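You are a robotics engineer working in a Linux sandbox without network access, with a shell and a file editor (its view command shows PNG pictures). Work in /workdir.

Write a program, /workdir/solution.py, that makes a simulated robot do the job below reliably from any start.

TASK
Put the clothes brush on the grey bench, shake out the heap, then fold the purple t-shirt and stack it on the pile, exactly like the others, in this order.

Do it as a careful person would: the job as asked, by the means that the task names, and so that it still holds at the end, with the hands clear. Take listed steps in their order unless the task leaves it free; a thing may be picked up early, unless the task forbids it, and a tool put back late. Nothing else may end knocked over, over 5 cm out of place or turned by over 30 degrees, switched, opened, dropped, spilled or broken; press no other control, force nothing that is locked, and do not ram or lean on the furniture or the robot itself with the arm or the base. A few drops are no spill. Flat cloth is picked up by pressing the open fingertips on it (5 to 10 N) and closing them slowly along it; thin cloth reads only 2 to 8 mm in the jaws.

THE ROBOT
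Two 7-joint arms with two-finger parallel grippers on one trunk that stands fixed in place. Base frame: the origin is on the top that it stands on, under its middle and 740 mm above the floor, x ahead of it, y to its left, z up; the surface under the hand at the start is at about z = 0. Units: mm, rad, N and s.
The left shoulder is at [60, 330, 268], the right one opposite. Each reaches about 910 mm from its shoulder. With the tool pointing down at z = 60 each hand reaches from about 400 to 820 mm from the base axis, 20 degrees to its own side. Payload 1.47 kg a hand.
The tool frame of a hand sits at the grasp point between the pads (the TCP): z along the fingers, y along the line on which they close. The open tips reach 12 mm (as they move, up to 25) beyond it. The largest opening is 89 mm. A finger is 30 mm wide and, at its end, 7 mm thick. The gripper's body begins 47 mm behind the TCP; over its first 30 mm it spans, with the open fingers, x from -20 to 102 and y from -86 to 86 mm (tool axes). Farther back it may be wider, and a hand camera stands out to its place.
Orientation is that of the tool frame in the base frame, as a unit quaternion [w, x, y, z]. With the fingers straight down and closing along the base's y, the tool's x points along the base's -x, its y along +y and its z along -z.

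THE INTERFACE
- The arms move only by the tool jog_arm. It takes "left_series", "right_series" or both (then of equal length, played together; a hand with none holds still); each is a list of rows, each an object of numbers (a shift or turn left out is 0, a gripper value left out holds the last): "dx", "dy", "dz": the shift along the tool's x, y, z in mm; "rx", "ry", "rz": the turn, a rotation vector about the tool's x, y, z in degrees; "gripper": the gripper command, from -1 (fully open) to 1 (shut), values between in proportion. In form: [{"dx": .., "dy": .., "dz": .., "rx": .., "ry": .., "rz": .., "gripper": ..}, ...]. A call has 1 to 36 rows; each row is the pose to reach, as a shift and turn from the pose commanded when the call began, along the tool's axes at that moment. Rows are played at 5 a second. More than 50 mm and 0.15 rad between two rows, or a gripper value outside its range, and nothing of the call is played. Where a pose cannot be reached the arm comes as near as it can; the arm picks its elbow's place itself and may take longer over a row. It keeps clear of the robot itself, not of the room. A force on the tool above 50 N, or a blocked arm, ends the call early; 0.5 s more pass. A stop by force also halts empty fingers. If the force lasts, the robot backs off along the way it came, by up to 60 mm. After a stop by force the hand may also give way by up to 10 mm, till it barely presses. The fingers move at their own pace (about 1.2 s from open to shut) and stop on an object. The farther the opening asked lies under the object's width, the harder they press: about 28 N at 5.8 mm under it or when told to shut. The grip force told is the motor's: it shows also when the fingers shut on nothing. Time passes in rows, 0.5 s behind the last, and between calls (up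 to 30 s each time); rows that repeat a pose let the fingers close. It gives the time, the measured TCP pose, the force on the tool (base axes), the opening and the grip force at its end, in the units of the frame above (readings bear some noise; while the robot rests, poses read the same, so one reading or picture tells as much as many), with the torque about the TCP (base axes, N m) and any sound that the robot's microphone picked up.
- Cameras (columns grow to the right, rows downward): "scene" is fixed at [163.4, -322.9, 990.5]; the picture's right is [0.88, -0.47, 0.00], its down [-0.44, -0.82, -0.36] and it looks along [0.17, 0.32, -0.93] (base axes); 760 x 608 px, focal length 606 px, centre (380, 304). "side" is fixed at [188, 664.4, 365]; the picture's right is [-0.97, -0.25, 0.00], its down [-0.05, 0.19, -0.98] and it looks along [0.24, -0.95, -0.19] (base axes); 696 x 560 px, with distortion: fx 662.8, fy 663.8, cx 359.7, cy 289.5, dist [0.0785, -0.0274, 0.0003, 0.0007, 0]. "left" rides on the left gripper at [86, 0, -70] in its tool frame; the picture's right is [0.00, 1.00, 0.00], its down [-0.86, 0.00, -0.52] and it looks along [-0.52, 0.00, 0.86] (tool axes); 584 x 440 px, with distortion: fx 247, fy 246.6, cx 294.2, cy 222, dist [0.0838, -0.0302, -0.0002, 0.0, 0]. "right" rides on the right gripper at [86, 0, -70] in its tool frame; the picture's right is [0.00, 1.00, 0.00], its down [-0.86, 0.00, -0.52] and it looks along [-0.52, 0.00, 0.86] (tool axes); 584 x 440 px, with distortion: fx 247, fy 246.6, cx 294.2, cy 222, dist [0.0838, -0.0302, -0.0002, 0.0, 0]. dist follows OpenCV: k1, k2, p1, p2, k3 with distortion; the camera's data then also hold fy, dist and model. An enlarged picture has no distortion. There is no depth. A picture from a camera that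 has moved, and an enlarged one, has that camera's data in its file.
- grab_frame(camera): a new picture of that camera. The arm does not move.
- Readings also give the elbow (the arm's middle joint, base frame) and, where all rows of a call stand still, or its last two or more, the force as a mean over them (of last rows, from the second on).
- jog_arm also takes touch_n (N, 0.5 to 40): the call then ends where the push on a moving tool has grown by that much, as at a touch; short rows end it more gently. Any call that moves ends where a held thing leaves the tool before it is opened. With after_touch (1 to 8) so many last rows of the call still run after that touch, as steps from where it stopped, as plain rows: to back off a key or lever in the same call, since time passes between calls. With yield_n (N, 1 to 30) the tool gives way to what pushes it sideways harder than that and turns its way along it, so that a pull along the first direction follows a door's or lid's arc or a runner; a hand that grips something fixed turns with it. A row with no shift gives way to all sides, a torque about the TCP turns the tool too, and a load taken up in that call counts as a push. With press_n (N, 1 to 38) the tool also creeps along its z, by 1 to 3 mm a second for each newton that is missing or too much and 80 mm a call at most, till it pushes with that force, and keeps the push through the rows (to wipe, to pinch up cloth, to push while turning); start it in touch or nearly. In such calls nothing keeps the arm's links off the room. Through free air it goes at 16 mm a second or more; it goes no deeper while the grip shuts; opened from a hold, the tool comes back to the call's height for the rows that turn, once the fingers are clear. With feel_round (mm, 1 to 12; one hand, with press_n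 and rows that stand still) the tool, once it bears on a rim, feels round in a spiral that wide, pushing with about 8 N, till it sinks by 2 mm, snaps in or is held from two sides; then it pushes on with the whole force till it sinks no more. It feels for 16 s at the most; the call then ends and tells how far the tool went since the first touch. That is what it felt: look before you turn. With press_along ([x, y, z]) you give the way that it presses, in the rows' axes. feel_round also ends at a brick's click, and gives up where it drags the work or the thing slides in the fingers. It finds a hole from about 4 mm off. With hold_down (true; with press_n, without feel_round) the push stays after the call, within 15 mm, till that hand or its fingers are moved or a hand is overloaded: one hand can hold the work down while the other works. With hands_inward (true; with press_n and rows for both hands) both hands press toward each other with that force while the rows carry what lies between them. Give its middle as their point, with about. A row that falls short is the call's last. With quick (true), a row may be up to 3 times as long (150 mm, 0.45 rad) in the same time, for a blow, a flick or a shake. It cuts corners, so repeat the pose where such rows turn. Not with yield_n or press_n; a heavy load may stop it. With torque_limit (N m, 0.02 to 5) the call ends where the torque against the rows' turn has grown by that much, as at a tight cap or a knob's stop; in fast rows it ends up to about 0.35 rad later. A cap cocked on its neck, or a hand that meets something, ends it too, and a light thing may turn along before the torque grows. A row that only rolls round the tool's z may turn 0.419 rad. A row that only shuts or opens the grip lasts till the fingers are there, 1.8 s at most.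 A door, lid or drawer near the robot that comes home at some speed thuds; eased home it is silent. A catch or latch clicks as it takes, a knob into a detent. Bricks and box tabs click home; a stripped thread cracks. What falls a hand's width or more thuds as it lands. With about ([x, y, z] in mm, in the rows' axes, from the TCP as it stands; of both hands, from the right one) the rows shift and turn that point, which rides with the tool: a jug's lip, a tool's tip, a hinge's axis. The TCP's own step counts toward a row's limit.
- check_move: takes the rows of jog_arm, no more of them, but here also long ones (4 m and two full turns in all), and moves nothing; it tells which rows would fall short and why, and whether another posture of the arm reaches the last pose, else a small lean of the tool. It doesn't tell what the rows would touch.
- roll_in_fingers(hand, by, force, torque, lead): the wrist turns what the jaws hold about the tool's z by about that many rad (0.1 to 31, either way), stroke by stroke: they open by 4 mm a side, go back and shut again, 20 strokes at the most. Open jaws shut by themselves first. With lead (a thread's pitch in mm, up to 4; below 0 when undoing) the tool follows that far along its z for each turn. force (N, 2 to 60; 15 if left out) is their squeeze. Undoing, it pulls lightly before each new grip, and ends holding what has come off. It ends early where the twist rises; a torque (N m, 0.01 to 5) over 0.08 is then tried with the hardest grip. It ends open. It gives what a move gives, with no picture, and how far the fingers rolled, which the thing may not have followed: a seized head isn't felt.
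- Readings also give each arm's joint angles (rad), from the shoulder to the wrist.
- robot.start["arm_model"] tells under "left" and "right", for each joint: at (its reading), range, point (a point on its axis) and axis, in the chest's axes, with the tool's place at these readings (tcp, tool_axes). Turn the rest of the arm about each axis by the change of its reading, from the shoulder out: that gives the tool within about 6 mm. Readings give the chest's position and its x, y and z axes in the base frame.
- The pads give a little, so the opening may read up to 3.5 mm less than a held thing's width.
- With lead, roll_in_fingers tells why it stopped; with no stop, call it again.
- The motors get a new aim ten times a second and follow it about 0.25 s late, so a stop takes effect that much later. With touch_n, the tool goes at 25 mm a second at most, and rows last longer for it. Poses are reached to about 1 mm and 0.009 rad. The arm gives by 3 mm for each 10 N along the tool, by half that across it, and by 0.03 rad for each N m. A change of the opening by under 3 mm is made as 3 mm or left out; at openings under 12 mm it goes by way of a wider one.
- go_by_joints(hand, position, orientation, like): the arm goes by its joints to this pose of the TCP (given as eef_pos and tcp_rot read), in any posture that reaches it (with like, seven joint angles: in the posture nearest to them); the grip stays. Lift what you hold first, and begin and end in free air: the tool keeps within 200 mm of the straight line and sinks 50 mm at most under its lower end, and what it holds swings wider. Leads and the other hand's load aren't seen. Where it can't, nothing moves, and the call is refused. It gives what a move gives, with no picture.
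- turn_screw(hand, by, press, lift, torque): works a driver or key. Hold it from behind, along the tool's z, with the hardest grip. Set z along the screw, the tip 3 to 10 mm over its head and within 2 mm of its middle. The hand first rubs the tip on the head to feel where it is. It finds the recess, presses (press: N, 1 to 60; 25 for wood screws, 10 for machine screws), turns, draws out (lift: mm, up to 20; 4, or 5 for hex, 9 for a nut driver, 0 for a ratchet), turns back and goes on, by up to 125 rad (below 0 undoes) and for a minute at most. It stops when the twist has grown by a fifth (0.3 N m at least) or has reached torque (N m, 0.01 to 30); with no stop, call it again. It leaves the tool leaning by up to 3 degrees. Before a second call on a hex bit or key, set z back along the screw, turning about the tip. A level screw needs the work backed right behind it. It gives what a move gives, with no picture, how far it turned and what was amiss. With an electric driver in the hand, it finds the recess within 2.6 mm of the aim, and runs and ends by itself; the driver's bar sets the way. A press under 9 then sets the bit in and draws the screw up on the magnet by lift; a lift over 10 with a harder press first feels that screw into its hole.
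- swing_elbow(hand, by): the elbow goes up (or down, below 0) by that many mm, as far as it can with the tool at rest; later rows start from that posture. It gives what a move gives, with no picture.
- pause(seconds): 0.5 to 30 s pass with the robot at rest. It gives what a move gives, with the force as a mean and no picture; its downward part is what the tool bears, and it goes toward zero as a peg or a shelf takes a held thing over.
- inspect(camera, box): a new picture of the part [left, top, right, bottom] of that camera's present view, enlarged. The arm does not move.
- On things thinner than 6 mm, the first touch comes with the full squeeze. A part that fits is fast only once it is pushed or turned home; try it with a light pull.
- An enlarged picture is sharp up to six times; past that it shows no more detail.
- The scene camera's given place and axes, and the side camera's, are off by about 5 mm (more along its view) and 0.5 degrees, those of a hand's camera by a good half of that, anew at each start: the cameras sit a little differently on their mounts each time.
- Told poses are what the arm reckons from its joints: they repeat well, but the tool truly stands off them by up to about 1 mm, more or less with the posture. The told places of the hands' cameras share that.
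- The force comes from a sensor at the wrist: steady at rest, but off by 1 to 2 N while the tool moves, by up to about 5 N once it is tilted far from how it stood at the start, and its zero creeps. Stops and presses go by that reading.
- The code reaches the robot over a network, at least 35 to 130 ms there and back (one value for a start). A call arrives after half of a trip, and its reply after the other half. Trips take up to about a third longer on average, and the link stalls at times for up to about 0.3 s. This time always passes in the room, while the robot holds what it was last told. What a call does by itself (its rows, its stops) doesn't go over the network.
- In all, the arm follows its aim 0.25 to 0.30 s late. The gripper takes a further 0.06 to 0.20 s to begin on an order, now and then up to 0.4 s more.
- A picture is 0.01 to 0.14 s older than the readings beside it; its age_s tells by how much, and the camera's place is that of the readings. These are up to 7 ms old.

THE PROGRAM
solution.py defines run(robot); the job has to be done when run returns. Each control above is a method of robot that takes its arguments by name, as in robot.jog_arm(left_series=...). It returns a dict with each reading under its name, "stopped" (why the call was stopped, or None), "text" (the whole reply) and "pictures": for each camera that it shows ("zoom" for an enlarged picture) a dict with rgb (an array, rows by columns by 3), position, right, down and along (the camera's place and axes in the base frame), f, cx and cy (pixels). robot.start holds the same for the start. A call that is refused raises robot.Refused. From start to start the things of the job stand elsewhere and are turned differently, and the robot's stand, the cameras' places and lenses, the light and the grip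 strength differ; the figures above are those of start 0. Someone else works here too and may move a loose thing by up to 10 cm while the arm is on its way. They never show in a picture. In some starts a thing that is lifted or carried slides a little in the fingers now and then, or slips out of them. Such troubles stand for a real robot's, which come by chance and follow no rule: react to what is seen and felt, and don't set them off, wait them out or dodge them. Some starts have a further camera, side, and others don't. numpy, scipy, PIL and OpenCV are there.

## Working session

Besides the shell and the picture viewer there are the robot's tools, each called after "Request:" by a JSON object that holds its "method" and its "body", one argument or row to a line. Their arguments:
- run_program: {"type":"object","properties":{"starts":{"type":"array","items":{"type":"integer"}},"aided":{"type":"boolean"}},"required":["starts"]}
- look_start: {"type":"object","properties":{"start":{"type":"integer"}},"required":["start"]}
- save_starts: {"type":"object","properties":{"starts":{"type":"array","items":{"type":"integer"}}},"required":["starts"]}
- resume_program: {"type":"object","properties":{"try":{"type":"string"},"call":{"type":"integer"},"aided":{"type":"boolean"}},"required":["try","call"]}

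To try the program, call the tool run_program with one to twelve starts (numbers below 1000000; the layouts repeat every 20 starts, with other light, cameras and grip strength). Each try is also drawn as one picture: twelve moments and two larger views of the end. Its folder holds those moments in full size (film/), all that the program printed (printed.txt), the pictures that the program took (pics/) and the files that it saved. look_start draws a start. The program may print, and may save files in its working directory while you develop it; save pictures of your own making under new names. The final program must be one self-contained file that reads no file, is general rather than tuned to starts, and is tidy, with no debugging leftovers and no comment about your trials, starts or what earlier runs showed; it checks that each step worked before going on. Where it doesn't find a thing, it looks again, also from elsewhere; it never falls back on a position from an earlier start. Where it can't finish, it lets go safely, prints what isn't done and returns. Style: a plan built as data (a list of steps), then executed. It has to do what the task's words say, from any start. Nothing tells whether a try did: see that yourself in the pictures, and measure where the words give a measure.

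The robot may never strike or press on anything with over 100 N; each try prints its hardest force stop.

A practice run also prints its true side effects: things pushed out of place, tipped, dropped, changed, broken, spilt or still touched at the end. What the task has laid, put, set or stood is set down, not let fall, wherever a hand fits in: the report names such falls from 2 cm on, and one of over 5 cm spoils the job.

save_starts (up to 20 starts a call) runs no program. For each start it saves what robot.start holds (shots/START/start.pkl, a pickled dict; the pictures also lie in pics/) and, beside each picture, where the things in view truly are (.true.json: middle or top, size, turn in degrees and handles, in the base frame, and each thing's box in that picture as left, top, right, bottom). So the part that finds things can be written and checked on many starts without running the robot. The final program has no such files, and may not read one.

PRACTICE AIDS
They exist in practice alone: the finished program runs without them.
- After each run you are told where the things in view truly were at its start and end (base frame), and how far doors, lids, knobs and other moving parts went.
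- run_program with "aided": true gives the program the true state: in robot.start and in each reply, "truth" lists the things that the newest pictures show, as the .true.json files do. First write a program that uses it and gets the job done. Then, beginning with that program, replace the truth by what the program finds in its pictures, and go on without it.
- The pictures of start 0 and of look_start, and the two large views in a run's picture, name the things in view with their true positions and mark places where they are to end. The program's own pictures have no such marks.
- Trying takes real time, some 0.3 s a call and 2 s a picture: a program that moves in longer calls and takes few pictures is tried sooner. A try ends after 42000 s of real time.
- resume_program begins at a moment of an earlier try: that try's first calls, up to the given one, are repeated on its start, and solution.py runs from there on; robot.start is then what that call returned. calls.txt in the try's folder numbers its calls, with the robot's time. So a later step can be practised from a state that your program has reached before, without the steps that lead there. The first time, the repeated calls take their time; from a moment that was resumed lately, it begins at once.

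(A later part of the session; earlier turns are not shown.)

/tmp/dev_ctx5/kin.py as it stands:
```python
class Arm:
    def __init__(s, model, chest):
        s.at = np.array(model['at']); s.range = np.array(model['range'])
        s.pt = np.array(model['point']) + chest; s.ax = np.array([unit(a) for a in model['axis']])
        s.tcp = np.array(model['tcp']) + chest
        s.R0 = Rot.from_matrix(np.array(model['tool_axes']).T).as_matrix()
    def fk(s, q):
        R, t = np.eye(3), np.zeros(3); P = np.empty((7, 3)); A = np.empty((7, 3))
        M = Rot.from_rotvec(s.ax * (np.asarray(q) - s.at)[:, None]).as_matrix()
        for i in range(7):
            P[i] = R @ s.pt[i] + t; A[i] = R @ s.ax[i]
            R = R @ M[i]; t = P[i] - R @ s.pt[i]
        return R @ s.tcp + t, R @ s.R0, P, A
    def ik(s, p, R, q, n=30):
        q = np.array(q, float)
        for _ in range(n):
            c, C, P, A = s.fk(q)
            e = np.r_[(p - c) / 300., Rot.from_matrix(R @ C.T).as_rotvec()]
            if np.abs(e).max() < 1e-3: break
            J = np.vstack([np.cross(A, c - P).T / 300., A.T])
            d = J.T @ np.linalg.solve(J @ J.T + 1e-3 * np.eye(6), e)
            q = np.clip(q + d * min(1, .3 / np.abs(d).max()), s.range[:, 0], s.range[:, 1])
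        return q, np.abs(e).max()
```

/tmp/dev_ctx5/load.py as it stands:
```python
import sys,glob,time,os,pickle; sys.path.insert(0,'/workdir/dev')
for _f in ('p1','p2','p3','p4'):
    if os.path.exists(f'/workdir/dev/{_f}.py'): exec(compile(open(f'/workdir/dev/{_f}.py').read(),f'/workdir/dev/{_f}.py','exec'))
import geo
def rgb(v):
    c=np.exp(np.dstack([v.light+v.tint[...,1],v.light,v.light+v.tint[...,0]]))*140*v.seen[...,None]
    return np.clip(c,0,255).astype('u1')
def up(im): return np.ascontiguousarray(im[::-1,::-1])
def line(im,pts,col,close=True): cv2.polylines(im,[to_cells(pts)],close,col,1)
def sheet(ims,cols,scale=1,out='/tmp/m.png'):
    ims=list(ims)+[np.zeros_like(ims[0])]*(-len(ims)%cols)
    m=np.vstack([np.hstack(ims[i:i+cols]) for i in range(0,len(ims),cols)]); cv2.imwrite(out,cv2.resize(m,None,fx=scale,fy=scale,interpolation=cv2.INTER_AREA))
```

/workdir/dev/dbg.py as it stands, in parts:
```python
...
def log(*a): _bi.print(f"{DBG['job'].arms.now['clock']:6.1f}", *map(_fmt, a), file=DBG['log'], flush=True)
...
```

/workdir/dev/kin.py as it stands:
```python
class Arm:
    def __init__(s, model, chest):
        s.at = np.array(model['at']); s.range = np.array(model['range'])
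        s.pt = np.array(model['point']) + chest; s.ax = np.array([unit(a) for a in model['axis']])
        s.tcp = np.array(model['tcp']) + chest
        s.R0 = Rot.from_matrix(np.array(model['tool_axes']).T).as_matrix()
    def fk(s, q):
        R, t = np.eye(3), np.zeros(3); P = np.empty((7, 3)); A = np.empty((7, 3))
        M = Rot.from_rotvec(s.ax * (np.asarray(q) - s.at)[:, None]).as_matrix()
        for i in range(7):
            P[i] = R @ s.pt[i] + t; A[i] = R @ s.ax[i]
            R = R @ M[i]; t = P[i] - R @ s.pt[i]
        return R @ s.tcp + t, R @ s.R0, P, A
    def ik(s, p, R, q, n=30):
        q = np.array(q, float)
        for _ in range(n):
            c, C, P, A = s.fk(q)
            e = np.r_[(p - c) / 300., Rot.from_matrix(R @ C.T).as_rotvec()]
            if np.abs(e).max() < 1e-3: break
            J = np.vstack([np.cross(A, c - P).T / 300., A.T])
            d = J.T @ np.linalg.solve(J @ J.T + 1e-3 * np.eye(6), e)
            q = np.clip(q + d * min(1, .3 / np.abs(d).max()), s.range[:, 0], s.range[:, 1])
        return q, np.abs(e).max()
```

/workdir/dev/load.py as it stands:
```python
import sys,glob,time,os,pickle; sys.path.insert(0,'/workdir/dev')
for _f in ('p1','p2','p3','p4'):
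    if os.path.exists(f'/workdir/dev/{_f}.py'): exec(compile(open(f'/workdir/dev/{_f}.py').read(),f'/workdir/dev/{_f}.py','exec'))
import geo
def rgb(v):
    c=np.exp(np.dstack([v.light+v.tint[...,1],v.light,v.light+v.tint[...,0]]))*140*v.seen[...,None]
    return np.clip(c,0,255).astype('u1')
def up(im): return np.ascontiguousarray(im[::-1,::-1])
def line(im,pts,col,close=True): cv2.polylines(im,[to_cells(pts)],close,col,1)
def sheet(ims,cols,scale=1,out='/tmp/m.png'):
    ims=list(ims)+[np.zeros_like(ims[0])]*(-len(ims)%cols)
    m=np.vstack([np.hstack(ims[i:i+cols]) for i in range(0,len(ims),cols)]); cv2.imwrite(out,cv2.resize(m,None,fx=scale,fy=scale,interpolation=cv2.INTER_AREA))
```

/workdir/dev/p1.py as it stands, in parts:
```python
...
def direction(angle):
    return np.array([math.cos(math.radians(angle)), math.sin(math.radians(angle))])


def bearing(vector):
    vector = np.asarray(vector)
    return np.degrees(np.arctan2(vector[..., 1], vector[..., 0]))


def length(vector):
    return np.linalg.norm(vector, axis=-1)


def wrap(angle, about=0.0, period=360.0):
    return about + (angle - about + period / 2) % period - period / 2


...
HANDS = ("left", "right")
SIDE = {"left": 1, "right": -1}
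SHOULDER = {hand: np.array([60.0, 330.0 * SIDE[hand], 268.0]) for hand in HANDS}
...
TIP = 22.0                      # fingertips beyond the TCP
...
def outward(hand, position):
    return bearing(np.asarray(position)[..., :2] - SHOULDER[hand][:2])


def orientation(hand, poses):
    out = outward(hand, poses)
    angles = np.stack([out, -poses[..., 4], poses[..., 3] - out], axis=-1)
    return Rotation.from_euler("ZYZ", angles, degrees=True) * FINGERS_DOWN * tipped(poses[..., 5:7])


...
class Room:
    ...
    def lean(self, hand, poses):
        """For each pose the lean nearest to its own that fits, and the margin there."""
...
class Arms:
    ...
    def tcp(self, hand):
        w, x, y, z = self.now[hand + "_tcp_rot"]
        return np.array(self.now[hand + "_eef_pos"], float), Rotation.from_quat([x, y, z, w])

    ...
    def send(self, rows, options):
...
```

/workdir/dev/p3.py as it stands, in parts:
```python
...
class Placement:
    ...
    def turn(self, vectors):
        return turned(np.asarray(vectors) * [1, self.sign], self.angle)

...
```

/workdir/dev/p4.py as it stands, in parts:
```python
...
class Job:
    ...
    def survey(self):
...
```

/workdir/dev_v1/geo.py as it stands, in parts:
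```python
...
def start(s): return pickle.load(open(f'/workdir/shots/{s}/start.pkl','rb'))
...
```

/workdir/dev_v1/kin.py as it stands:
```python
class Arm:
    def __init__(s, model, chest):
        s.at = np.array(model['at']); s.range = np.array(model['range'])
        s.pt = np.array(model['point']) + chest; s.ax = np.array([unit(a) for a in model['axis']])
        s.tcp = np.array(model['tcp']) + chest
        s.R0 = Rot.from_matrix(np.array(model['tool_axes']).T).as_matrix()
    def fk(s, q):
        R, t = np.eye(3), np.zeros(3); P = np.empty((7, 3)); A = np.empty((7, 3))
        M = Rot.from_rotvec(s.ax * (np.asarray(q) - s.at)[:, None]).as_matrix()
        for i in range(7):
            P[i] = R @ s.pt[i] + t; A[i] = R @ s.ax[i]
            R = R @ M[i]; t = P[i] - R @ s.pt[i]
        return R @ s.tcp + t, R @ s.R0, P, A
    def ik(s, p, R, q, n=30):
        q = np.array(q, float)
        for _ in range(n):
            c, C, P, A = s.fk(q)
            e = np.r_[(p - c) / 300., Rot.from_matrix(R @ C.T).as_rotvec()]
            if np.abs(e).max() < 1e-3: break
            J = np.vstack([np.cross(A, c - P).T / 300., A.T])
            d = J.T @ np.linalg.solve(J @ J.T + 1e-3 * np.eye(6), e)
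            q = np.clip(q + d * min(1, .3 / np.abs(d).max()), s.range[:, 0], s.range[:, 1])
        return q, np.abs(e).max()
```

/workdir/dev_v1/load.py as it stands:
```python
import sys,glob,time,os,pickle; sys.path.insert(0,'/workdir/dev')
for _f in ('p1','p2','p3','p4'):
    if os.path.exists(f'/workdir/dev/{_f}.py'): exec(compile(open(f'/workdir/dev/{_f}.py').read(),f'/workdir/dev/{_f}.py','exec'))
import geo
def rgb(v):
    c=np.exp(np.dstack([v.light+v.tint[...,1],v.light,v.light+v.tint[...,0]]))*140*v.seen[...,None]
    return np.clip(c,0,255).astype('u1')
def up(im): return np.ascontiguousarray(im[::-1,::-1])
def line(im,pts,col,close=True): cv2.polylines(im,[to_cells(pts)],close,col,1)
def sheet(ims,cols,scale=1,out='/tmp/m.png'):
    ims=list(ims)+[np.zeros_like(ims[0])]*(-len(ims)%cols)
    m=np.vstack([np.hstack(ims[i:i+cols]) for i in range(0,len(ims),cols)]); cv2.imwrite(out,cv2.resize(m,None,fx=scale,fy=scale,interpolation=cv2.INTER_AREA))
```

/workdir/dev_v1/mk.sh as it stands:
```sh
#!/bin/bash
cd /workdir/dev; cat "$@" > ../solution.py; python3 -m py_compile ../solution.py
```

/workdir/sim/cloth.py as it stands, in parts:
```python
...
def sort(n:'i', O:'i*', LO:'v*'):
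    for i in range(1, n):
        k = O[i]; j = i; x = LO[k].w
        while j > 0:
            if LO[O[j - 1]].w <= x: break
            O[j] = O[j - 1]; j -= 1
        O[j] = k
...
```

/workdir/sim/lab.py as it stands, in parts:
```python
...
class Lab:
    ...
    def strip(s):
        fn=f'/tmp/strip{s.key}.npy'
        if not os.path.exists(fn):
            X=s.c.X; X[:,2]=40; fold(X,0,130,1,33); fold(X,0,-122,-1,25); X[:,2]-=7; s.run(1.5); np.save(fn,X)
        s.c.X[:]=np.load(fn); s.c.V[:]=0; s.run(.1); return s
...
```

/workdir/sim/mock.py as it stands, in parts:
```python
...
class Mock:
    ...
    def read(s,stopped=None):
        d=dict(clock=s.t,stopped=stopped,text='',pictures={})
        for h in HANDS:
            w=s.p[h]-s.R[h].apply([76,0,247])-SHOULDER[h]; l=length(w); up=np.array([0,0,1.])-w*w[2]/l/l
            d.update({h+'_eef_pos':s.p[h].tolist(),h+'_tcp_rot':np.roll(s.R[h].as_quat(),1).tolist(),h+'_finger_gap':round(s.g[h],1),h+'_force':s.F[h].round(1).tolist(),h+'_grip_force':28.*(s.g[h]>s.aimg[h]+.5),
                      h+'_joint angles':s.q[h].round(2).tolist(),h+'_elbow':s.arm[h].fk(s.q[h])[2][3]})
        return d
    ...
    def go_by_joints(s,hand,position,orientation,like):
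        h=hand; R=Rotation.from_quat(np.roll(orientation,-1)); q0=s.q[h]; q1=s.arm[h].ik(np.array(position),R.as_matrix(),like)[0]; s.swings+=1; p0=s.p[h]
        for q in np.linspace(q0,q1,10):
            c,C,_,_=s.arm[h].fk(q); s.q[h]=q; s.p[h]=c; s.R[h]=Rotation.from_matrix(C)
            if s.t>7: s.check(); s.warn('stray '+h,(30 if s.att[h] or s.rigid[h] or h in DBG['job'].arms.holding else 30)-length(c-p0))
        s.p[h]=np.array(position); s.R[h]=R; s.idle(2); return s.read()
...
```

```bash
cd /workdir && cat > dev/e8.py <<'E'

import json, os, time
def run(robot):
    job = Job(robot); job.survey(); A = job.arms; room = job.room
    no = int(re.findall(r'\d+', os.getcwd())[-1]); r = np.random.RandomState(no); f = open('hit.jsonl', 'w'); t0 = time.time()
    A.keep_elbow_up = lambda hand: None
    def note(kind, fam):
        n = A.now; why = ' '.join([n['stopped'] or ''] + [v for k, v in n.items() if 'out of reach' in k])
        print(json.dumps(dict(kind=kind, fam=fam, why=why, **{k: np.asarray(n[k]).tolist() for h in HANDS for k in (h + '_joint angles', h + '_eef_pos', h + '_tcp_rot', h + '_elbow', h + '_finger_gap')})), file=f, flush=True)
    def go(hand, pose, q3=0.):
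        pose = np.array(pose, float); pose[4] = room.lean(hand, pose)[0][0]; turn = orientation(hand, pose); position = pose[:3] - turn.apply([0, 0, TIP])
        out = outward(hand, position - turn.apply([0, 0, 150])); roll = wrap(bearing(turn.apply([0, 1, 0])) + 90 - out)
        A.now = robot.go_by_joints(hand=hand, position=position.tolist(), orientation=np.roll(turn.as_quat(), 1).tolist(),
            like=[-SIDE[hand] * math.radians(out) - q3, -0.2, q3, 1.9, 0, 1.4, SIDE[hand] * math.radians(roll)])
        A.tilt_and_slant[hand] = pose[5:7]
    def home():
        for _ in range(2):
            for h in HANDS:
                with contextlib.suppress(robot.Refused): go(h, [400, 330 * SIDE[h], 330, 0, 0, 0, 0, 89])
            if all(abs(A.pose(h)[1] - 330 * SIDE[h]) < 20 for h in HANDS): return
    def push(shifts, fam):
        rows = [{h: (A.tcp(h)[0] + s * k / 14, A.tcp(h)[1], opening) for h, s in shifts.items()} for k in range(1, 15)]
        A.send(rows, {}); note('end', fam)
    while time.time() - t0 < 17 * 60:
        fam = r.choice(list('AAAABBCCD')); opening = r.choice([0, 60, 89]); q = r.uniform(-.7, .7, 2) * (r.rand(2) < .6)
        try:
            if fam == 'A':
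                x, y, s, z = r.uniform(290, 400), r.choice([r.uniform(-300, 300), r.uniform(120, 300)]), r.uniform(-20, 25), 215
                P = [[x + SIDE[h] * 150, y, z, r.randn() * 12, 0, r.choice([0, 0, -15, 15]), s, 89] for h in HANDS]
                S = {'left': np.array([-130., 0, 0]), 'right': np.array([60., 0, 0])}
            elif fam == 'B':
                x, y, s, z = r.uniform(200, 430), r.uniform(max(-470, room.right + 290), -80), r.uniform(0, 40), r.uniform(215, 360); q[1] *= .4
                P = [[x, y + SIDE[h] * 150, z, 90 + r.randn() * 10, 0, 0, s, 89] for h in HANDS]
                S = {'left': np.array([0, -60., 0]), 'right': np.array([0, 130., 0])}
            elif fam == 'C':
                P = [[r.uniform(230, 480), SIDE[h] * r.uniform(-50, 330), r.uniform(215, 330), 0, r.uniform(0, 25), 0, 0, 89] for h in HANDS]
                for h, p in zip(HANDS, P): p[3] = outward(h, p) + r.uniform(-100, 100)
                if P[0][1] - P[1][1] < 260: continue
            else:
                a = r.uniform(-50, 70); P = [[350, 400, 330, 0, 0, 0, 0, 89], [*(SHOULDER['right'][:2] + 320 * direction(a)), r.uniform(215, 380), r.choice([0, 90]), 0, 0, r.uniform(0, 45), 89]]; q[1] *= .4
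                S = {'right': np.array([*(-230 * direction(a)), 0])}
            home()
            for h, p, k in zip(HANDS, P, q): go(h, p, k)
            note('start', fam)
            if fam == 'C':
                h, o = HANDS[::r.choice([1, -1])]; u = r.uniform(0, .8); aim = A.tcp(o)[0][:2] * (1 - u) + SHOULDER[o][:2] * u
                S = {h: np.r_[aim - A.tcp(h)[0][:2], 0]}; S[h] *= min(1, 420 / length(S[h]))
            push(S, fam)
        except (Trouble, robot.Refused) as e:
            print(json.dumps(dict(kind='refused', fam=fam, why=str(e)[:200])), file=f, flush=True)
    home()
E
cp solution.py /tmp/sol013.py; bash dev/mk.sh p1.py p2.py p3.py p4.py e8.py
```

```text
(no output)
```

Request:
{"method": "run_program", "body": {
  "starts": [0,1,2,13,17,19]
}}

```text
start 0: the program ran to its end; ended at 1066 s after 428 calls; force stops 7, the hardest at 73 N; side effects: none; picture: runs/014_start0/film.png
truly, at the start (base frame, mm): clothes brush middle [345.0, -422.0, 59.0], turned -9.0 degrees; grey bench top [345.0, -253.0, 0.0], turned -90.0 degrees; purple t-shirt middle [337.0, -20.0, 44.0], its own corners (two of the hem, then the upper outer ends) [[243.0, -28.0, 3.0], [347.0, -2.0, 2.0], [256.0, -145.0, 12.0], [268.0, 39.0, 1.0]], the middle of its top edge [446.0, -52.0, 4.0], 12% lying open; laundry tray middle [478.0, 282.0, 25.0], turned -161.0 degrees; folded pink t-shirt middle [363.0, -523.0, 34.0], turned -92.0 degrees; folded grey t-shirt middle [379.0, -522.0, 14.0], turned -95.0 degrees; shirt board middle [369.0, -519.0, 3.0], turned -93.0 degrees
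truly, at the end (base frame, mm): clothes brush middle [345.0, -422.0, 59.0], turned -9.0 degrees; grey bench top [345.0, -253.0, 0.0], turned -90.0 degrees; purple t-shirt middle [337.0, -20.0, 44.0], its own corners (two of the hem, then the upper outer ends) [[243.0, -28.0, 3.0], [347.0, -2.0, 2.0], [256.0, -145.0, 12.0], [268.0, 39.0, 1.0]], the middle of its top edge [446.0, -52.0, 4.0], 12% lying open; laundry tray middle [478.0, 282.0, 25.0], turned -161.0 degrees; folded pink t-shirt middle [363.0, -523.0, 34.0], turned -92.0 degrees; folded grey t-shirt middle [379.0, -522.0, 14.0], turned -95.0 degrees; shirt board middle [369.0, -519.0, 3.0], turned -93.0 degrees

start 1: the program ran to its end; ended at 520 s after 1121 calls; force stops 5, the hardest at 69 N; side effects: none; picture: runs/014_start1/film.png
truly, at the start (base frame, mm): clothes brush middle [396.0, -383.0, 59.0], turned -11.0 degrees; grey bench top [345.0, -253.0, 0.0], turned -90.0 degrees; purple t-shirt middle [353.0, -65.0, 44.0], its own corners (two of the hem, then the upper outer ends) [[447.0, -58.0, 3.0], [343.0, -84.0, 2.0], [434.0, 59.0, 12.0], [422.0, -125.0, 1.0]], the middle of its top edge [244.0, -34.0, 4.0], 12% lying open; laundry tray middle [401.0, 203.0, 25.0], turned 177.0 degrees; folded pink t-shirt middle [409.0, -484.0, 34.0], turned -94.0 degrees; folded grey t-shirt middle [426.0, -486.0, 14.0], turned -97.0 degrees; shirt board middle [416.0, -480.0, 3.0], turned -95.0 degrees
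truly, at the end (base frame, mm): clothes brush middle [396.0, -383.0, 59.0], turned -11.0 degrees; purple t-shirt middle [353.0, -65.0, 44.0], its own corners (two of the hem, then the upper outer ends) [[447.0, -58.0, 3.0], [343.0, -84.0, 2.0], [434.0, 59.0, 12.0], [422.0, -125.0, 1.0]], the middle of its top edge [244.0, -34.0, 4.0], 12% lying open; laundry tray middle [401.0, 203.0, 25.0], turned 177.0 degrees

start 2: the program ran to its end; ended at 622 s after 1030 calls; force stops 4, the hardest at 66 N; side effects: none; picture: runs/014_start2/film.png
truly, at the start (base frame, mm): clothes brush middle [362.0, -379.0, 59.0], turned 10.0 degrees; grey bench top [345.0, -203.0, 0.0], turned -90.0 degrees; purple t-shirt middle [353.0, -15.0, 44.0], its own corners (two of the hem, then the upper outer ends) [[447.0, -8.0, 3.0], [343.0, -34.0, 2.0], [434.0, 109.0, 12.0], [422.0, -75.0, 1.0]], the middle of its top edge [244.0, 16.0, 4.0], 12% lying open; laundry tray middle [402.0, 306.0, 25.0], turned -153.0 degrees; folded pink t-shirt middle [412.0, -468.0, 34.0], turned -73.0 degrees; folded grey t-shirt middle [423.0, -459.0, 14.0], turned -76.0 degrees; shirt board middle [417.0, -462.0, 3.0], turned -74.0 degrees
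truly, at the end (base frame, mm): clothes brush middle [362.0, -379.0, 59.0], turned 10.0 degrees; grey bench top [345.0, -203.0, 0.0], turned -90.0 degrees; purple t-shirt middle [353.0, -15.0, 44.0], its own corners (two of the hem, then the upper outer ends) [[447.0, -8.0, 3.0], [343.0, -34.0, 2.0], [434.0, 109.0, 12.0], [422.0, -75.0, 1.0]], the middle of its top edge [244.0, 16.0, 4.0], 12% lying open; laundry tray middle [402.0, 306.0, 25.0], turned -153.0 degrees; folded pink t-shirt middle [412.0, -468.0, 34.0], turned -73.0 degrees; folded grey t-shirt middle [423.0, -459.0, 14.0], turned -76.0 degrees; shirt board middle [417.0, -462.0, 3.0], turned -74.0 degrees

start 13: the program ran to its end; ended at 283 s after 1271 calls; force stops 1, the hardest at 83 N; side effects: none; picture: runs/014_start13/film.png
truly, at the start (base frame, mm): clothes brush middle [331.0, -261.0, 59.0], turned 12.0 degrees; grey bench top [345.0, -103.0, 0.0], turned -90.0 degrees; purple t-shirt middle [353.0, 85.0, 44.0], its own corners (two of the hem, then the upper outer ends) [[447.0, 92.0, 3.0], [343.0, 66.0, 2.0], [434.0, 209.0, 12.0], [422.0, 25.0, 1.0]], the middle of its top edge [244.0, 116.0, 4.0], 12% lying open; folded pink t-shirt middle [384.0, -348.0, 34.0], turned -71.0 degrees; folded grey t-shirt middle [395.0, -342.0, 14.0], turned -73.0 degrees; laundry tray middle [367.0, 392.0, 25.0], turned -169.0 degrees; shirt board middle [389.0, -342.0, 3.0], turned -72.0 degrees
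truly, at the end (base frame, mm): clothes brush middle [331.0, -261.0, 59.0], turned 12.0 degrees; grey bench top [345.0, -103.0, 0.0], turned -90.0 degrees; purple t-shirt middle [353.0, 85.0, 44.0], its own corners (two of the hem, then the upper outer ends) [[447.0, 92.0, 3.0], [343.0, 66.0, 2.0], [434.0, 209.0, 12.0], [422.0, 25.0, 1.0]], the middle of its top edge [244.0, 116.0, 4.0], 12% lying open; laundry tray middle [367.0, 392.0, 25.0], turned -169.0 degrees

start 17: the program ran to its end; ended at 1094 s after 439 calls; force stops 14, the hardest at 76 N; side effects: none; picture: runs/014_start17/film.png
truly, at the start (base frame, mm): clothes brush middle [401.0, -300.0, 59.0], turned -21.0 degrees; grey bench top [345.0, -153.0, 0.0], turned -90.0 degrees; purple t-shirt middle [353.0, 35.0, 44.0], its own corners (two of the hem, then the upper outer ends) [[447.0, 42.0, 3.0], [343.0, 16.0, 2.0], [434.0, 159.0, 12.0], [422.0, -25.0, 1.0]], the middle of its top edge [244.0, 66.0, 4.0], 12% lying open; laundry tray middle [409.0, 368.0, 25.0], turned 153.0 degrees; folded pink t-shirt middle [397.0, -402.0, 34.0], turned -104.0 degrees; folded grey t-shirt middle [412.0, -396.0, 14.0], turned -107.0 degrees; shirt board middle [404.0, -399.0, 3.0], turned -105.0 degrees
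truly, at the end (base frame, mm): clothes brush middle [401.0, -300.0, 59.0], turned -21.0 degrees; grey bench top [345.0, -153.0, 0.0], turned -90.0 degrees; purple t-shirt middle [353.0, 35.0, 44.0], its own corners (two of the hem, then the upper outer ends) [[447.0, 42.0, 3.0], [343.0, 16.0, 2.0], [434.0, 159.0, 12.0], [422.0, -25.0, 1.0]], the middle of its top edge [244.0, 66.0, 4.0], 12% lying open; folded pink t-shirt middle [397.0, -402.0, 34.0], turned -104.0 degrees; laundry tray middle [409.0, 368.0, 25.0], turned 153.0 degrees; folded grey t-shirt middle [412.0, -396.0, 14.0], turned -107.0 degrees; shirt board middle [404.0, -399.0, 3.0], turned -105.0 degrees

start 19: the program ran to its end; ended at 1118 s after 499 calls; force stops 11, the hardest at 66 N; side effects: none; picture: runs/014_start19/film.png
truly, at the start (base frame, mm): clothes brush middle [350.0, -455.0, 59.0], turned -19.0 degrees; grey bench top [345.0, -303.0, 0.0], turned -90.0 degrees; purple t-shirt middle [338.0, -94.0, 54.0], its own corners (two of the hem, then the upper outer ends) [[256.0, -56.0, 2.0], [280.0, -73.0, 2.0], [250.0, -143.0, 26.0], [261.0, -136.0, 1.0]], the middle of its top edge [367.0, -104.0, 87.0], 10% lying open; folded pink t-shirt middle [351.0, -557.0, 34.0], turned -102.0 degrees; folded grey t-shirt middle [366.0, -553.0, 14.0], turned -105.0 degrees; shirt board middle [358.0, -554.0, 3.0], turned -103.0 degrees; laundry tray middle [423.0, 168.0, 25.0], turned -171.0 degrees
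truly, at the end (base frame, mm): clothes brush middle [350.0, -455.0, 59.0], turned -19.0 degrees; grey bench top [345.0, -303.0, 0.0], turned -90.0 degrees; purple t-shirt middle [338.0, -94.0, 54.0], its own corners (two of the hem, then the upper outer ends) [[256.0, -56.0, 2.0], [280.0, -73.0, 2.0], [250.0, -143.0, 26.0], [261.0, -136.0, 1.0]], the middle of its top edge [367.0, -104.0, 87.0], 10% lying open; laundry tray middle [423.0, 168.0, 25.0], turned -171.0 degrees; folded pink t-shirt middle [351.0, -557.0, 34.0], turned -102.0 degrees; folded grey t-shirt middle [366.0, -553.0, 14.0], turned -105.0 degrees; shirt board middle [358.0, -554.0, 3.0], turned -103.0 degrees
```

```bash
cd /workdir && python3 - <<'E'
import json,glob,collections,re
C=collections.Counter()
for f in sorted(glob.glob('runs/014_*/hit.jsonl')):
    L=[json.loads(l) for l in open(f)]
    for d in L:
        if d['kind']!='start': C[d['kind'],d['fam'],re.sub(r'[-\d.]+','',d['why'])[:150]]+=1
    print(f,len(L), [ (d['kind'],d['why'][:120]) for d in L if d['kind']=='end'][-1])
for k,v in sorted(C.items()): print(v,k)
E
```

```text
runs/014_start0/hit.jsonl 156 ('end', '')
runs/014_start1/hit.jsonl 255 ('end', ' row 12 (row 12: the arm would meet the other arm; short by 21.0 mm and 0.0 rad)')
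runs/014_start13/hit.jsonl 261 ('end', ' row 11 (row 11: the arm would meet the other arm; short by 23.0 mm and 0.0 rad)')
runs/014_start17/hit.jsonl 161 ('end', 'stopped in row 13 (right hand): the force on the tool passed its limit at 66 N (the readings are from after the stop) (h')
runs/014_start19/hit.jsonl 172 ('end', ' row 7 (row 7: the arm would meet the other arm; short by 4.0 mm and 0.0 rad)')
runs/014_start2/hit.jsonl 246 ('end', ' row 12 (row 12: the arm would meet the other arm; short by 7.0 mm and 0.0 rad)')
81 ('end', 'A', '')
8 ('end', 'A', ' row  (row : the arm would meet the other arm; short by  mm and  rad)')
29 ('end', 'A', 'stopped in row  (left hand): the arm was blocked (arm near the other arm); the commanded pose is now the measured one')
18 ('end', 'A', 'stopped in row  (left hand): the arm was blocked (hand on the other arm); the commanded pose is now the measured one')
2 ('end', 'A', 'stopped in row  (left hand): the force on the tool passed its limit at  N (the readings are from after the stop) (hand on the other arm); the commande')
27 ('end', 'B', '')
1 ('end', 'B', ' row  (row : joint  at its end ( is at the shoulder); short by  mm and  rad)')
27 ('end', 'B', ' row  (row : the arm is stretched; short by  mm and  rad)')
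2 ('end', 'B', ' row  (row : the arm would meet the other arm; short by  mm and  rad)')
2 ('end', 'B', 'stopped in row  (left hand): the arm was blocked (hand on the other arm); the commanded pose is now the measured one')
14 ('end', 'B', 'stopped in row  (left hand): the force on the tool passed its limit at  N (the readings are from after the stop) (hand on the other arm); the commande')
2 ('end', 'B', 'stopped in row  (right hand): the force on the tool passed its limit at  N (the readings are from after the stop) (hand on the other arm); the command')
21 ('end', 'C', '')
10 ('end', 'C', ' row  (row : the arm would meet the other arm; short by  mm and  rad)')
8 ('end', 'C', 'stopped in row  (left hand): the force on the tool passed its limit at  N (the readings are from after the stop) (hand on the other arm); the commande')
1 ('end', 'C', 'stopped in row  (left hand): the force on the tool passed its limit at  N (the readings are from after the stop); the commanded pose is now the measur')
7 ('end', 'C', 'stopped in row  (right hand): the force on the tool passed its limit at  N (the readings are from after the stop) (hand on the other arm); the command')
30 ('end', 'D', '')
6 ('end', 'D', " row  (row : the arm would meet the robot's body; short by  mm and  rad)")
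4 ('end', 'D', "stopped in row  (right hand): the arm was blocked (arm near the robot's body); the commanded pose is now the measured one")
2 ('end', 'D', "stopped in row  (right hand): the arm was blocked (arm near the robot's body); the commanded pose is now the measured one row  (row : the arm would me")
329 ('refused', 'A', 'it found no way there; nothing moved')
159 ('refused', 'B', 'it found no way there; nothing moved')
85 ('refused', 'C', 'it found no way there; nothing moved')
74 ('refused', 'D', 'it found no way there; nothing moved')
```

```bash
cd /workdir && cat > dev/hit.py <<'E'
exec(open('/workdir/dev/load.py').read())
import json,collections
Rot=Rotation; unit=lambda a:np.array(a)/np.linalg.norm(a); exec(open('/workdir/dev/kin.py').read())
S=geo.start(0); AR={h:Arm(S['arm_model'][h],np.array([0,0,268.])) for h in HANDS}
D=[]
for f in sorted(glob.glob('/workdir/runs/014_*/hit.jsonl')): D+=[d for d in map(json.loads,open(f)) if d['kind']!='refused']
def segs(h,q):
    c,C,P,A=AR[h].fk(q); sh=P[1]; knee=P[4]+A[4]*((P[3]-P[4])@A[4]); up=sh+A[2]*((P[3]-sh)@A[2])
    t=lambda *v:c+C@np.array(v,float)
    return dict(base=(sh*[1,1,0],sh),upper=(sh,P[3]),elbow=(P[3],knee),fore=(knee,P[4]),wrist=(P[4],t(0,0,-247)),flange=(t(0,0,-247),t(0,0,-130)),body=(t(0,-50,-70),t(0,50,-70)),cam=(t(0,0,-100),t(86,0,-70)))
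def dist(a,b):
    p,q=np.linspace(*a,24),np.linspace(*b,24); return length(p[:,None]-q[None]).min()
def kind(w): return 'meet' if 'meet the other' in w else 'near' if 'near the other' in w else 'hand' if 'hand on the other' in w else 'body' if 'body' in w else 'force' if 'force' in w else 'free'
for d in D:
    L,R=(segs(h,d[h+'_joint angles']) for h in HANDS); d['d']={(a,b):dist(L[a],R[b]) for a in L for b in R}; d['k']=kind(d['why'])
if __name__=='__main__':
    for k in ('meet','near','hand'):
        for d in [d for d in D if d['k']==k][:22]:
            print(k,d['fam'],' '.join(f'{a}-{b}:{v:.0f}' for (a,b),v in sorted(d['d'].items(),key=lambda x:x[1])[:5]))
    F=[d for d in D if d['k']=='free']
    print({f'{a}-{b}':np.sort([round(d['d'][a,b]) for d in F])[:3].tolist() for a,b in F[0]['d'] if min(d['d'][a,b] for d in F)<150})
E
python3 dev/hit.py
```

```text
meet B body-cam:51 cam-cam:72 flange-cam:95 body-body:124 flange-wrist:125
meet C cam-body:71 flange-body:73 body-body:81 body-cam:100 cam-cam:122
meet C body-cam:50 cam-cam:56 cam-body:80 cam-flange:94 flange-cam:102
meet C cam-body:32 cam-cam:84 cam-flange:103 body-body:117 flange-body:131
meet A body-cam:69 cam-cam:82 wrist-wrist:84 wrist-flange:84 flange-wrist:85
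meet C cam-cam:37 cam-flange:51 body-body:56 cam-body:67 body-cam:97
meet C body-body:62 cam-body:64 flange-body:76 body-cam:109 cam-cam:120
meet B body-cam:51 cam-cam:73 flange-cam:97 body-body:126 flange-wrist:130
meet C cam-body:40 body-cam:57 flange-body:73 body-body:81 cam-cam:87
meet C cam-body:31 cam-cam:72 cam-flange:81 body-body:101 flange-body:132
meet C body-body:42 cam-body:66 flange-body:72 body-cam:88 body-flange:112
meet C cam-body:46 cam-cam:97 body-body:113 flange-body:116 cam-flange:119
meet C flange-body:67 body-body:69 cam-body:71 body-cam:85 flange-cam:111
meet A body-cam:50 cam-cam:64 flange-cam:78 body-body:120 wrist-flange:138
meet C body-cam:56 cam-cam:83 body-body:107 flange-cam:108 body-flange:118
meet C body-body:54 body-cam:71 cam-cam:85 body-flange:86 flange-cam:105
meet C cam-body:55 flange-cam:63 body-cam:68 cam-cam:71 flange-body:89
meet C body-body:71 cam-flange:77 cam-body:81 cam-cam:82 body-flange:88
meet C body-body:43 body-cam:83 cam-body:93 body-flange:101 flange-body:108
meet A cam-cam:83 body-cam:87 flange-cam:90 wrist-flange:114 wrist-wrist:115
meet C body-cam:56 cam-cam:81 flange-cam:108 body-body:123 body-flange:137
meet C cam-body:82 flange-body:86 body-body:89 body-cam:134 cam-cam:137
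near A body-cam:89 wrist-wrist:91 wrist-flange:91 flange-wrist:92 flange-flange:92
near A body-cam:87 cam-cam:100 fore-wrist:106 fore-flange:106 wrist-wrist:106
near A fore-wrist:59 fore-flange:59 wrist-wrist:97 wrist-flange:97 fore-fore:118
near A body-cam:70 wrist-flange:90 flange-flange:90 wrist-wrist:90 flange-wrist:90
near A body-cam:95 wrist-wrist:97 wrist-flange:97 fore-wrist:100 fore-flange:100
near A body-cam:71 cam-cam:88 wrist-wrist:92 wrist-flange:92 flange-wrist:96
near A wrist-wrist:95 wrist-flange:95 flange-wrist:100 flange-flange:100 fore-flange:102
near A body-cam:63 cam-cam:79 flange-wrist:88 flange-flange:88 wrist-wrist:89
near A body-cam:53 cam-cam:81 wrist-wrist:91 wrist-flange:91 flange-wrist:94
near A body-cam:59 cam-cam:75 flange-cam:90 fore-wrist:102 fore-flange:102
near A body-cam:63 cam-cam:85 wrist-wrist:94 wrist-flange:94 flange-wrist:101
near A body-cam:58 cam-cam:78 flange-wrist:90 flange-flange:90 wrist-wrist:91
near A body-cam:66 cam-cam:83 wrist-wrist:99 wrist-flange:99 flange-cam:103
near A body-cam:62 cam-cam:100 fore-wrist:106 fore-flange:106 wrist-wrist:108
near A fore-wrist:104 fore-flange:104 wrist-wrist:104 wrist-flange:104 body-cam:114
near A body-cam:81 cam-cam:98 wrist-wrist:100 wrist-flange:100 fore-wrist:101
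near A body-cam:72 cam-cam:89 wrist-wrist:93 wrist-flange:93 flange-wrist:98
near A body-cam:72 cam-cam:87 wrist-wrist:98 wrist-flange:98 flange-wrist:103
near A fore-wrist:105 fore-flange:105 wrist-wrist:112 wrist-flange:112 body-cam:122
near A body-cam:85 cam-cam:101 wrist-wrist:104 wrist-flange:104 fore-wrist:105
near A fore-wrist:106 fore-flange:106 wrist-wrist:107 wrist-flange:107 body-cam:108
near A fore-wrist:105 fore-flange:105 wrist-wrist:108 wrist-flange:108 body-cam:122
hand A cam-cam:83 body-cam:86 flange-cam:90 wrist-flange:128 wrist-wrist:129
hand B body-cam:78 cam-cam:85 flange-cam:101 body-body:152 cam-body:170
hand A cam-cam:75 flange-cam:76 body-cam:85 body-body:145 fore-flange:146
hand B body-cam:79 cam-cam:88 flange-cam:105 body-body:140 cam-body:160
hand A body-cam:56 cam-cam:66 flange-cam:75 wrist-flange:99 wrist-wrist:101
hand A body-cam:59 cam-cam:70 flange-cam:74 wrist-flange:110 flange-flange:111
hand A body-cam:52 cam-cam:85 flange-cam:103 cam-body:104 flange-body:106
hand A body-cam:75 cam-cam:85 wrist-wrist:99 wrist-flange:99 fore-wrist:100
hand B body-cam:77 cam-cam:85 flange-cam:101 body-body:162 cam-body:171
hand A body-cam:81 cam-cam:86 flange-cam:99 body-body:163 cam-body:168
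hand A cam-cam:82 body-cam:84 flange-cam:90 wrist-flange:110 wrist-wrist:111
hand A cam-cam:85 body-cam:85 flange-cam:93 wrist-flange:112 wrist-wrist:113
hand A body-cam:86 cam-cam:87 flange-cam:97 flange-flange:169 wrist-flange:169
hand A body-cam:79 cam-cam:86 flange-cam:101 fore-flange:145 fore-wrist:145
hand A body-cam:80 cam-cam:86 flange-cam:100 fore-flange:153 wrist-flange:153
hand B body-cam:76 cam-cam:81 flange-cam:96 body-body:160 cam-body:167
hand B body-cam:76 cam-cam:84 flange-cam:95 body-body:144 wrist-flange:153
hand A body-cam:59 cam-cam:68 flange-cam:72 wrist-flange:106 flange-flange:110
hand B body-cam:79 cam-cam:87 flange-cam:104 body-body:154 cam-body:168
hand B body-cam:52 cam-cam:82 flange-cam:103 flange-wrist:106 flange-flange:106
hand A body-cam:84 cam-cam:89 flange-cam:103 body-body:133 upper-body:134
hand B body-cam:77 cam-cam:83 flange-cam:98 body-body:161 cam-body:168
{'base-body': [114, 118, 119], 'base-cam': [131, 141, 147], 'upper-fore': [131, 134, 139], 'upper-wrist': [76, 101, 108], 'upper-flange': [76, 101, 108], 'upper-body': [96, 97, 106], 'upper-cam': [117, 120, 120], 'elbow-fore': [144, 151, 155], 'elbow-wrist': [115, 117, 120], 'elbow-flange': [115, 117, 120], 'fore-fore': [115, 122, 127], 'fore-wrist': [64, 67, 70], 'fore-flange': [64, 67, 70], 'fore-body': [131, 137, 142], 'fore-cam': [123, 149, 152], 'wrist-fore': [98, 101, 116], 'wrist-wrist': [96, 99, 100], 'wrist-flange': [96, 99, 100], 'wrist-body': [130, 137, 155], 'wrist-cam': [123, 146, 147], 'flange-fore': [96, 100, 111], 'flange-wrist': [106, 110, 112], 'flange-flange': [106, 121, 123], 'flange-body': [86, 98, 98], 'flange-cam': [70, 72, 73], 'body-base': [106, 159, 196], 'body-upper': [106, 158, 159], 'body-fore': [111, 152, 166], 'body-wrist': [115, 152, 154], 'body-flange':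 [103, 109, 120], 'body-body': [67, 73, 84], 'body-cam': [44, 45, 46], 'cam-fore': [130, 137, 138], 'cam-wrist': [113, 122, 126], 'cam-flange': [56, 60, 65], 'cam-body': [41, 69, 76], 'cam-cam': [59, 60, 60]}
```

```bash
cd /workdir && cat > /tmp/t.py <<'E'
__name__='x'; exec(open('/workdir/dev/hit.py').read())
import re
for f in sorted(glob.glob('/workdir/runs/01[123]_*/log.txt')):
    n=0
    for l in open(f):
        if 'TEXT' in l and 'meet the other' in l and n<2:
            q=[eval(x) for x in re.findall(r'\[[^\[\]]*\]',l)[-2:]]
            if len(q[0])!=7: continue
            L,R=(segs(h,x) for h,x in zip(HANDS,q)); d={(a,b):dist(L[a],R[b]) for a in L for b in R}; n+=1
            print(f[14:26],l[:7],L['body'][0].round(),R['body'][0].round(),' '.join(f'{a}-{b}:{v:.0f}' for (a,b),v in sorted(d.items(),key=lambda x:x[1])[:5]), re.findall(r'short by [\d.]+',l)[:1])
print()
for d in D:
    if d['k']=='body':
        c,C,P,A=AR['right'].fk(d['right_joint angles']); s=segs('right',d['right_joint angles']); 
        print(d['why'][:60].strip(),c.round(),'own r',round(length(c[:2]-SHOULDER['right'][:2])),{k:round(dist(s[k],s['base'])) for k in ('fore','wrist','flange','body','cam')},{k:round(dist(s[k],(np.zeros(3),np.array([0,0,900.])))) for k in ('elbow','wrist','body','cam')},round(dist(s['cam'],s['upper'])),round(dist(s['wrist'],s['upper'])))
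print([ (d['kind'],d['fam'],round(d['d']['fore','wrist'])) for d in D if d['k']=='free' and min(d['d']['fore','wrist'],d['d']['upper','wrist'])<102])
E
python3 /tmp/t.py
```

```text
011_start12/   88.0  [244. -35. 240.] [ 333. -524.  402.] flange-upper:120 flange-elbow:120 wrist-upper:124 wrist-elbow:124 body-upper:148 ['short by 27.0']
011_start12/   89.0  [245. -34. 240.] [ 332. -524.  402.] flange-upper:121 flange-elbow:121 wrist-upper:124 wrist-elbow:124 body-upper:148 ['short by 92.0']
011_start19/  176.7  [ 434. -218.  106.] [ 259. -205.  106.] cam-cam:84 body-cam:86 flange-cam:89 wrist-flange:92 wrist-wrist:93 ['short by 5.0']
011_start8/l  162.2  [433. 256. 224.] [222. 243. 271.] fore-wrist:85 fore-flange:85 flange-cam:125 cam-cam:126 body-cam:134 ['short by 10.0']
013_start24/  428.3  [333. 709. 392.] [217. 287. 386.] upper-body:157 upper-cam:182 upper-flange:187 base-body:201 upper-wrist:210 ['short by 81.0']
013_start24/  528.8  [332. 709. 394.] [220. 288. 384.] upper-body:159 upper-cam:183 upper-flange:186 base-body:202 upper-wrist:208 ['short by 81.0']
013_start25/  180.4  [331. 714. 394.] [220. 290. 385.] upper-body:158 upper-cam:182 upper-flange:186 base-body:202 upper-wrist:209 ['short by 80.0']
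013_start25/  187.2  [331. 713. 151.] [219. 290. 386.] upper-body:112 upper-cam:147 upper-flange:151 elbow-body:172 elbow-flange:175 ['short by 5.0']
013_start33/  580.7  [354. 477. 392.] [145. 166. 239.] base-cam:142 upper-cam:145 base-body:185 upper-body:187 upper-flange:207 ['short by 10.0']
013_start38/  404.3  [438. 284. 132.] [247. 285. 116.] body-cam:105 fore-wrist:111 cam-cam:113 fore-fore:116 fore-flange:118 ['short by 20.0']

row 14 (row 14: the arm would meet the robot's body; short [ 145. -294.  267.] own r 93 {'fore': 215, 'wrist': 228, 'flange': 141, 'body': 98, 'cam': 120} {'elbow': 395, 'wrist': 437, 'body': 328, 'cam': 381} 120 227
row 12 (row 12: the arm would meet the robot's body; short [ 129. -227.  256.] own r 124 {'fore': 211, 'wrist': 225, 'flange': 156, 'body': 93, 'cam': 139} {'elbow': 485, 'wrist': 303, 'body': 231, 'cam': 278} 139 223
row 13 (row 13: the arm would meet the robot's body; short [ 173. -302.  282.] own r 116 {'fore': 253, 'wrist': 273, 'flange': 191, 'body': 115, 'cam': 168} {'elbow': 478, 'wrist': 352, 'body': 328, 'cam': 280} 168 265
stopped in row 14 (right hand): the arm was blocked (arm nea [ 169. -274.  264.] own r 122 {'fore': 281, 'wrist': 308, 'flange': 217, 'body': 146, 'cam': 191} {'elbow': 381, 'wrist': 383, 'body': 321, 'cam': 281} 191 291
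stopped in row 14 (right hand): the arm was blocked (arm nea [ 144. -267.  293.] own r 105 {'fore': 236, 'wrist': 252, 'flange': 167, 'body': 109, 'cam': 145} {'elbow': 398, 'wrist': 376, 'body': 289, 'cam': 340} 145 248
row 14 (row 14: the arm would meet the robot's body; short [ 156. -297.  285.] own r 101 {'fore': 238, 'wrist': 255, 'flange': 167, 'body': 119, 'cam': 144} {'elbow': 331, 'wrist': 392, 'body': 321, 'cam': 373} 144 250
stopped in row 14 (right hand): the arm was blocked (arm nea [ 151. -240.  247.] own r 128 {'fore': 252, 'wrist': 271, 'flange': 195, 'body': 132, 'cam': 174} {'elbow': 428, 'wrist': 333, 'body': 276, 'cam': 237} 174 263
stopped in row 14 (right hand): the arm was blocked (arm nea [ 175. -360.  271.] own r 119 {'fore': 243, 'wrist': 261, 'flange': 182, 'body': 139, 'cam': 161} {'elbow': 236, 'wrist': 388, 'body': 370, 'cam': 420} 161 255
stopped in row 14 (right hand): the arm was blocked (arm nea [ 162. -290.  284.] own r 110 {'fore': 232, 'wrist': 248, 'flange': 166, 'body': 120, 'cam': 145} {'elbow': 363, 'wrist': 416, 'body': 327, 'cam': 379} 145 244
row 12 (row 12: the arm would meet the robot's body; short [ 167. -275.  237.] own r 120 {'fore': 190, 'wrist': 201, 'flange': 134, 'body': 108, 'cam': 120} {'elbow': 324, 'wrist': 397, 'body': 317, 'cam': 368} 120 201
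stopped in row 14 (right hand): the arm was blocked (arm nea [ 152. -291.  289.] own r 100 {'fore': 250, 'wrist': 269, 'flange': 181, 'body': 129, 'cam': 157} {'elbow': 415, 'wrist': 313, 'body': 285, 'cam': 329} 157 262
row 13 (row 13: the arm would meet the robot's body; short [ 183. -351.  276.] own r 125 {'fore': 250, 'wrist': 269, 'flange': 193, 'body': 115, 'cam': 160} {'elbow': 293, 'wrist': 353, 'body': 377, 'cam': 325} 160 261
[('end', 'A', 76), ('start', 'A', 94), ('start', 'A', 86), ('end', 'A', 99), ('end', 'A', 72), ('start', 'A', 89), ('end', 'A', 101), ('start', 'A', 100), ('start', 'A', 148), ('end', 'A', 67), ('start', 'A', 64), ('start', 'A', 96), ('end', 'A', 89), ('end', 'A', 70), ('start', 'A', 82), ('end', 'A', 74), ('end', 'C', 100), ('end', 'A', 89), ('end', 'A', 84), ('start', 'A', 102), ('end', 'A', 71), ('start', 'A', 92), ('start', 'A', 97), ('start', 'A', 98), ('end', 'A', 79), ('end', 'A', 102), ('start', 'A', 123), ('start', 'A', 88), ('end', 'A', 93)]
```

```bash
cd /workdir && cat > /tmp/t.py <<'E'
__name__='x'; exec(open('/workdir/dev/hit.py').read())
from scipy.optimize import differential_evolution
E=[d for d in D if d['fam']=='A' and d['k'] in('near','free','hand')]
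K={h:[AR[h].fk(d[h+'_joint angles']) for d in E] for h in HANDS}
G={h:dict(c=np.array([k[0] for k in K[h]]),C=np.array([k[1] for k in K[h]]),P=np.array([k[2] for k in K[h]]),A=np.array([k[3] for k in K[h]])) for h in HANDS}
near=np.array([d['k']=='near' for d in E])
def chain(h,p):
    g=G[h]; P,A=g['P'],g['A']; knee=P[:,4]+A[:,4]*((P[:,3]-P[:,4])*A[:,4]).sum(1)[:,None]; z=g['C'][:,:,2]; s=1
    a=P[:,3]+p[0]*(knee-P[:,3])+p[1]*A[:,3]*s; w=P[:,4]+p[2]*A[:,5]*s+p[5]*A[:,4]; f=g['c']-z*p[3]
    ls=lambda a,b,n:np.linspace(a,b,n).transpose(1,0,2)
    return np.concatenate([ls(a,w,16),ls(P[:,4]+p[4]*A[:,5],f,5),ls(f,g['c']-z*150,5)],1),np.r_[[p[6]]*16,[p[7]]*5,[p[8]]*5]
def dd(p):
    (L,r),(R,_)=chain('left',p),chain('right',p); return (length(L[:,:,None]-R[:,None])-r-r[:,None]).min((1,2))
def cost(p):
    d=dd(p); return np.abs(d[near]).sum()+np.maximum(-d[~near],0).sum()
for p in ([1,0,0,247,0,0,52,52,52],[0,0,0,247,0,0,52,52,52]): d=dd(p); print(cost(p),np.sort(d[near]).round(),np.sort(d[~near])[:15].round())
r=differential_evolution(cost,[(-1,2),(-80,80),(-60,60),(180,320),(-60,60),(-80,80),(20,70),(30,70),(30,70)],maxiter=40,popsize=8,seed=1,polish=False); d=dd(r.x)
print(r.fun,r.x.round(1),np.sort(d[near]).round(),np.sort(d[~near])[:15].round())
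E
python3 /tmp/t.py
```

```text
716.5186890642668 [-44. -34. -15. -14. -13. -13. -13. -11. -10. -10. -10.  -9.  -8.  -7.
  -7.  -6.  -5.  -4.  -4.  -2.  -2.  -0.   0.   1.   1.   2.   2.   2.
   5.] [-40. -37. -34. -33. -32. -30. -28. -25. -22. -20. -18. -16. -15. -15.
 -15.]
1612.8948347335147 [-60. -59. -15. -14. -13. -13. -13. -11. -10. -10. -10.  -9.  -8.  -7.
  -7.  -6.  -6.  -5.  -4.  -4.  -4.  -3.  -3.  -2.  -1.  -1.  -1.   0.
   1.] [-51. -50. -50. -49. -48. -46. -45. -44. -44. -43. -43. -43. -42. -41.
 -39.]
64.9413430654496 [  1.7  37.9  18.9 275.2 -26.5 -41.2  31.1  36.4  39.7] [-4. -3. -3. -3. -2. -2. -2. -2. -1. -1. -1. -0. -0. -0.  0.  0.  1.  1.
  1.  1.  1.  1.  2.  3.  4.  4.  5.  6.  7.] [-2. -1.  1.  3.  5.  5.  6.  9. 10. 10. 10. 11. 11. 11. 12.]
```

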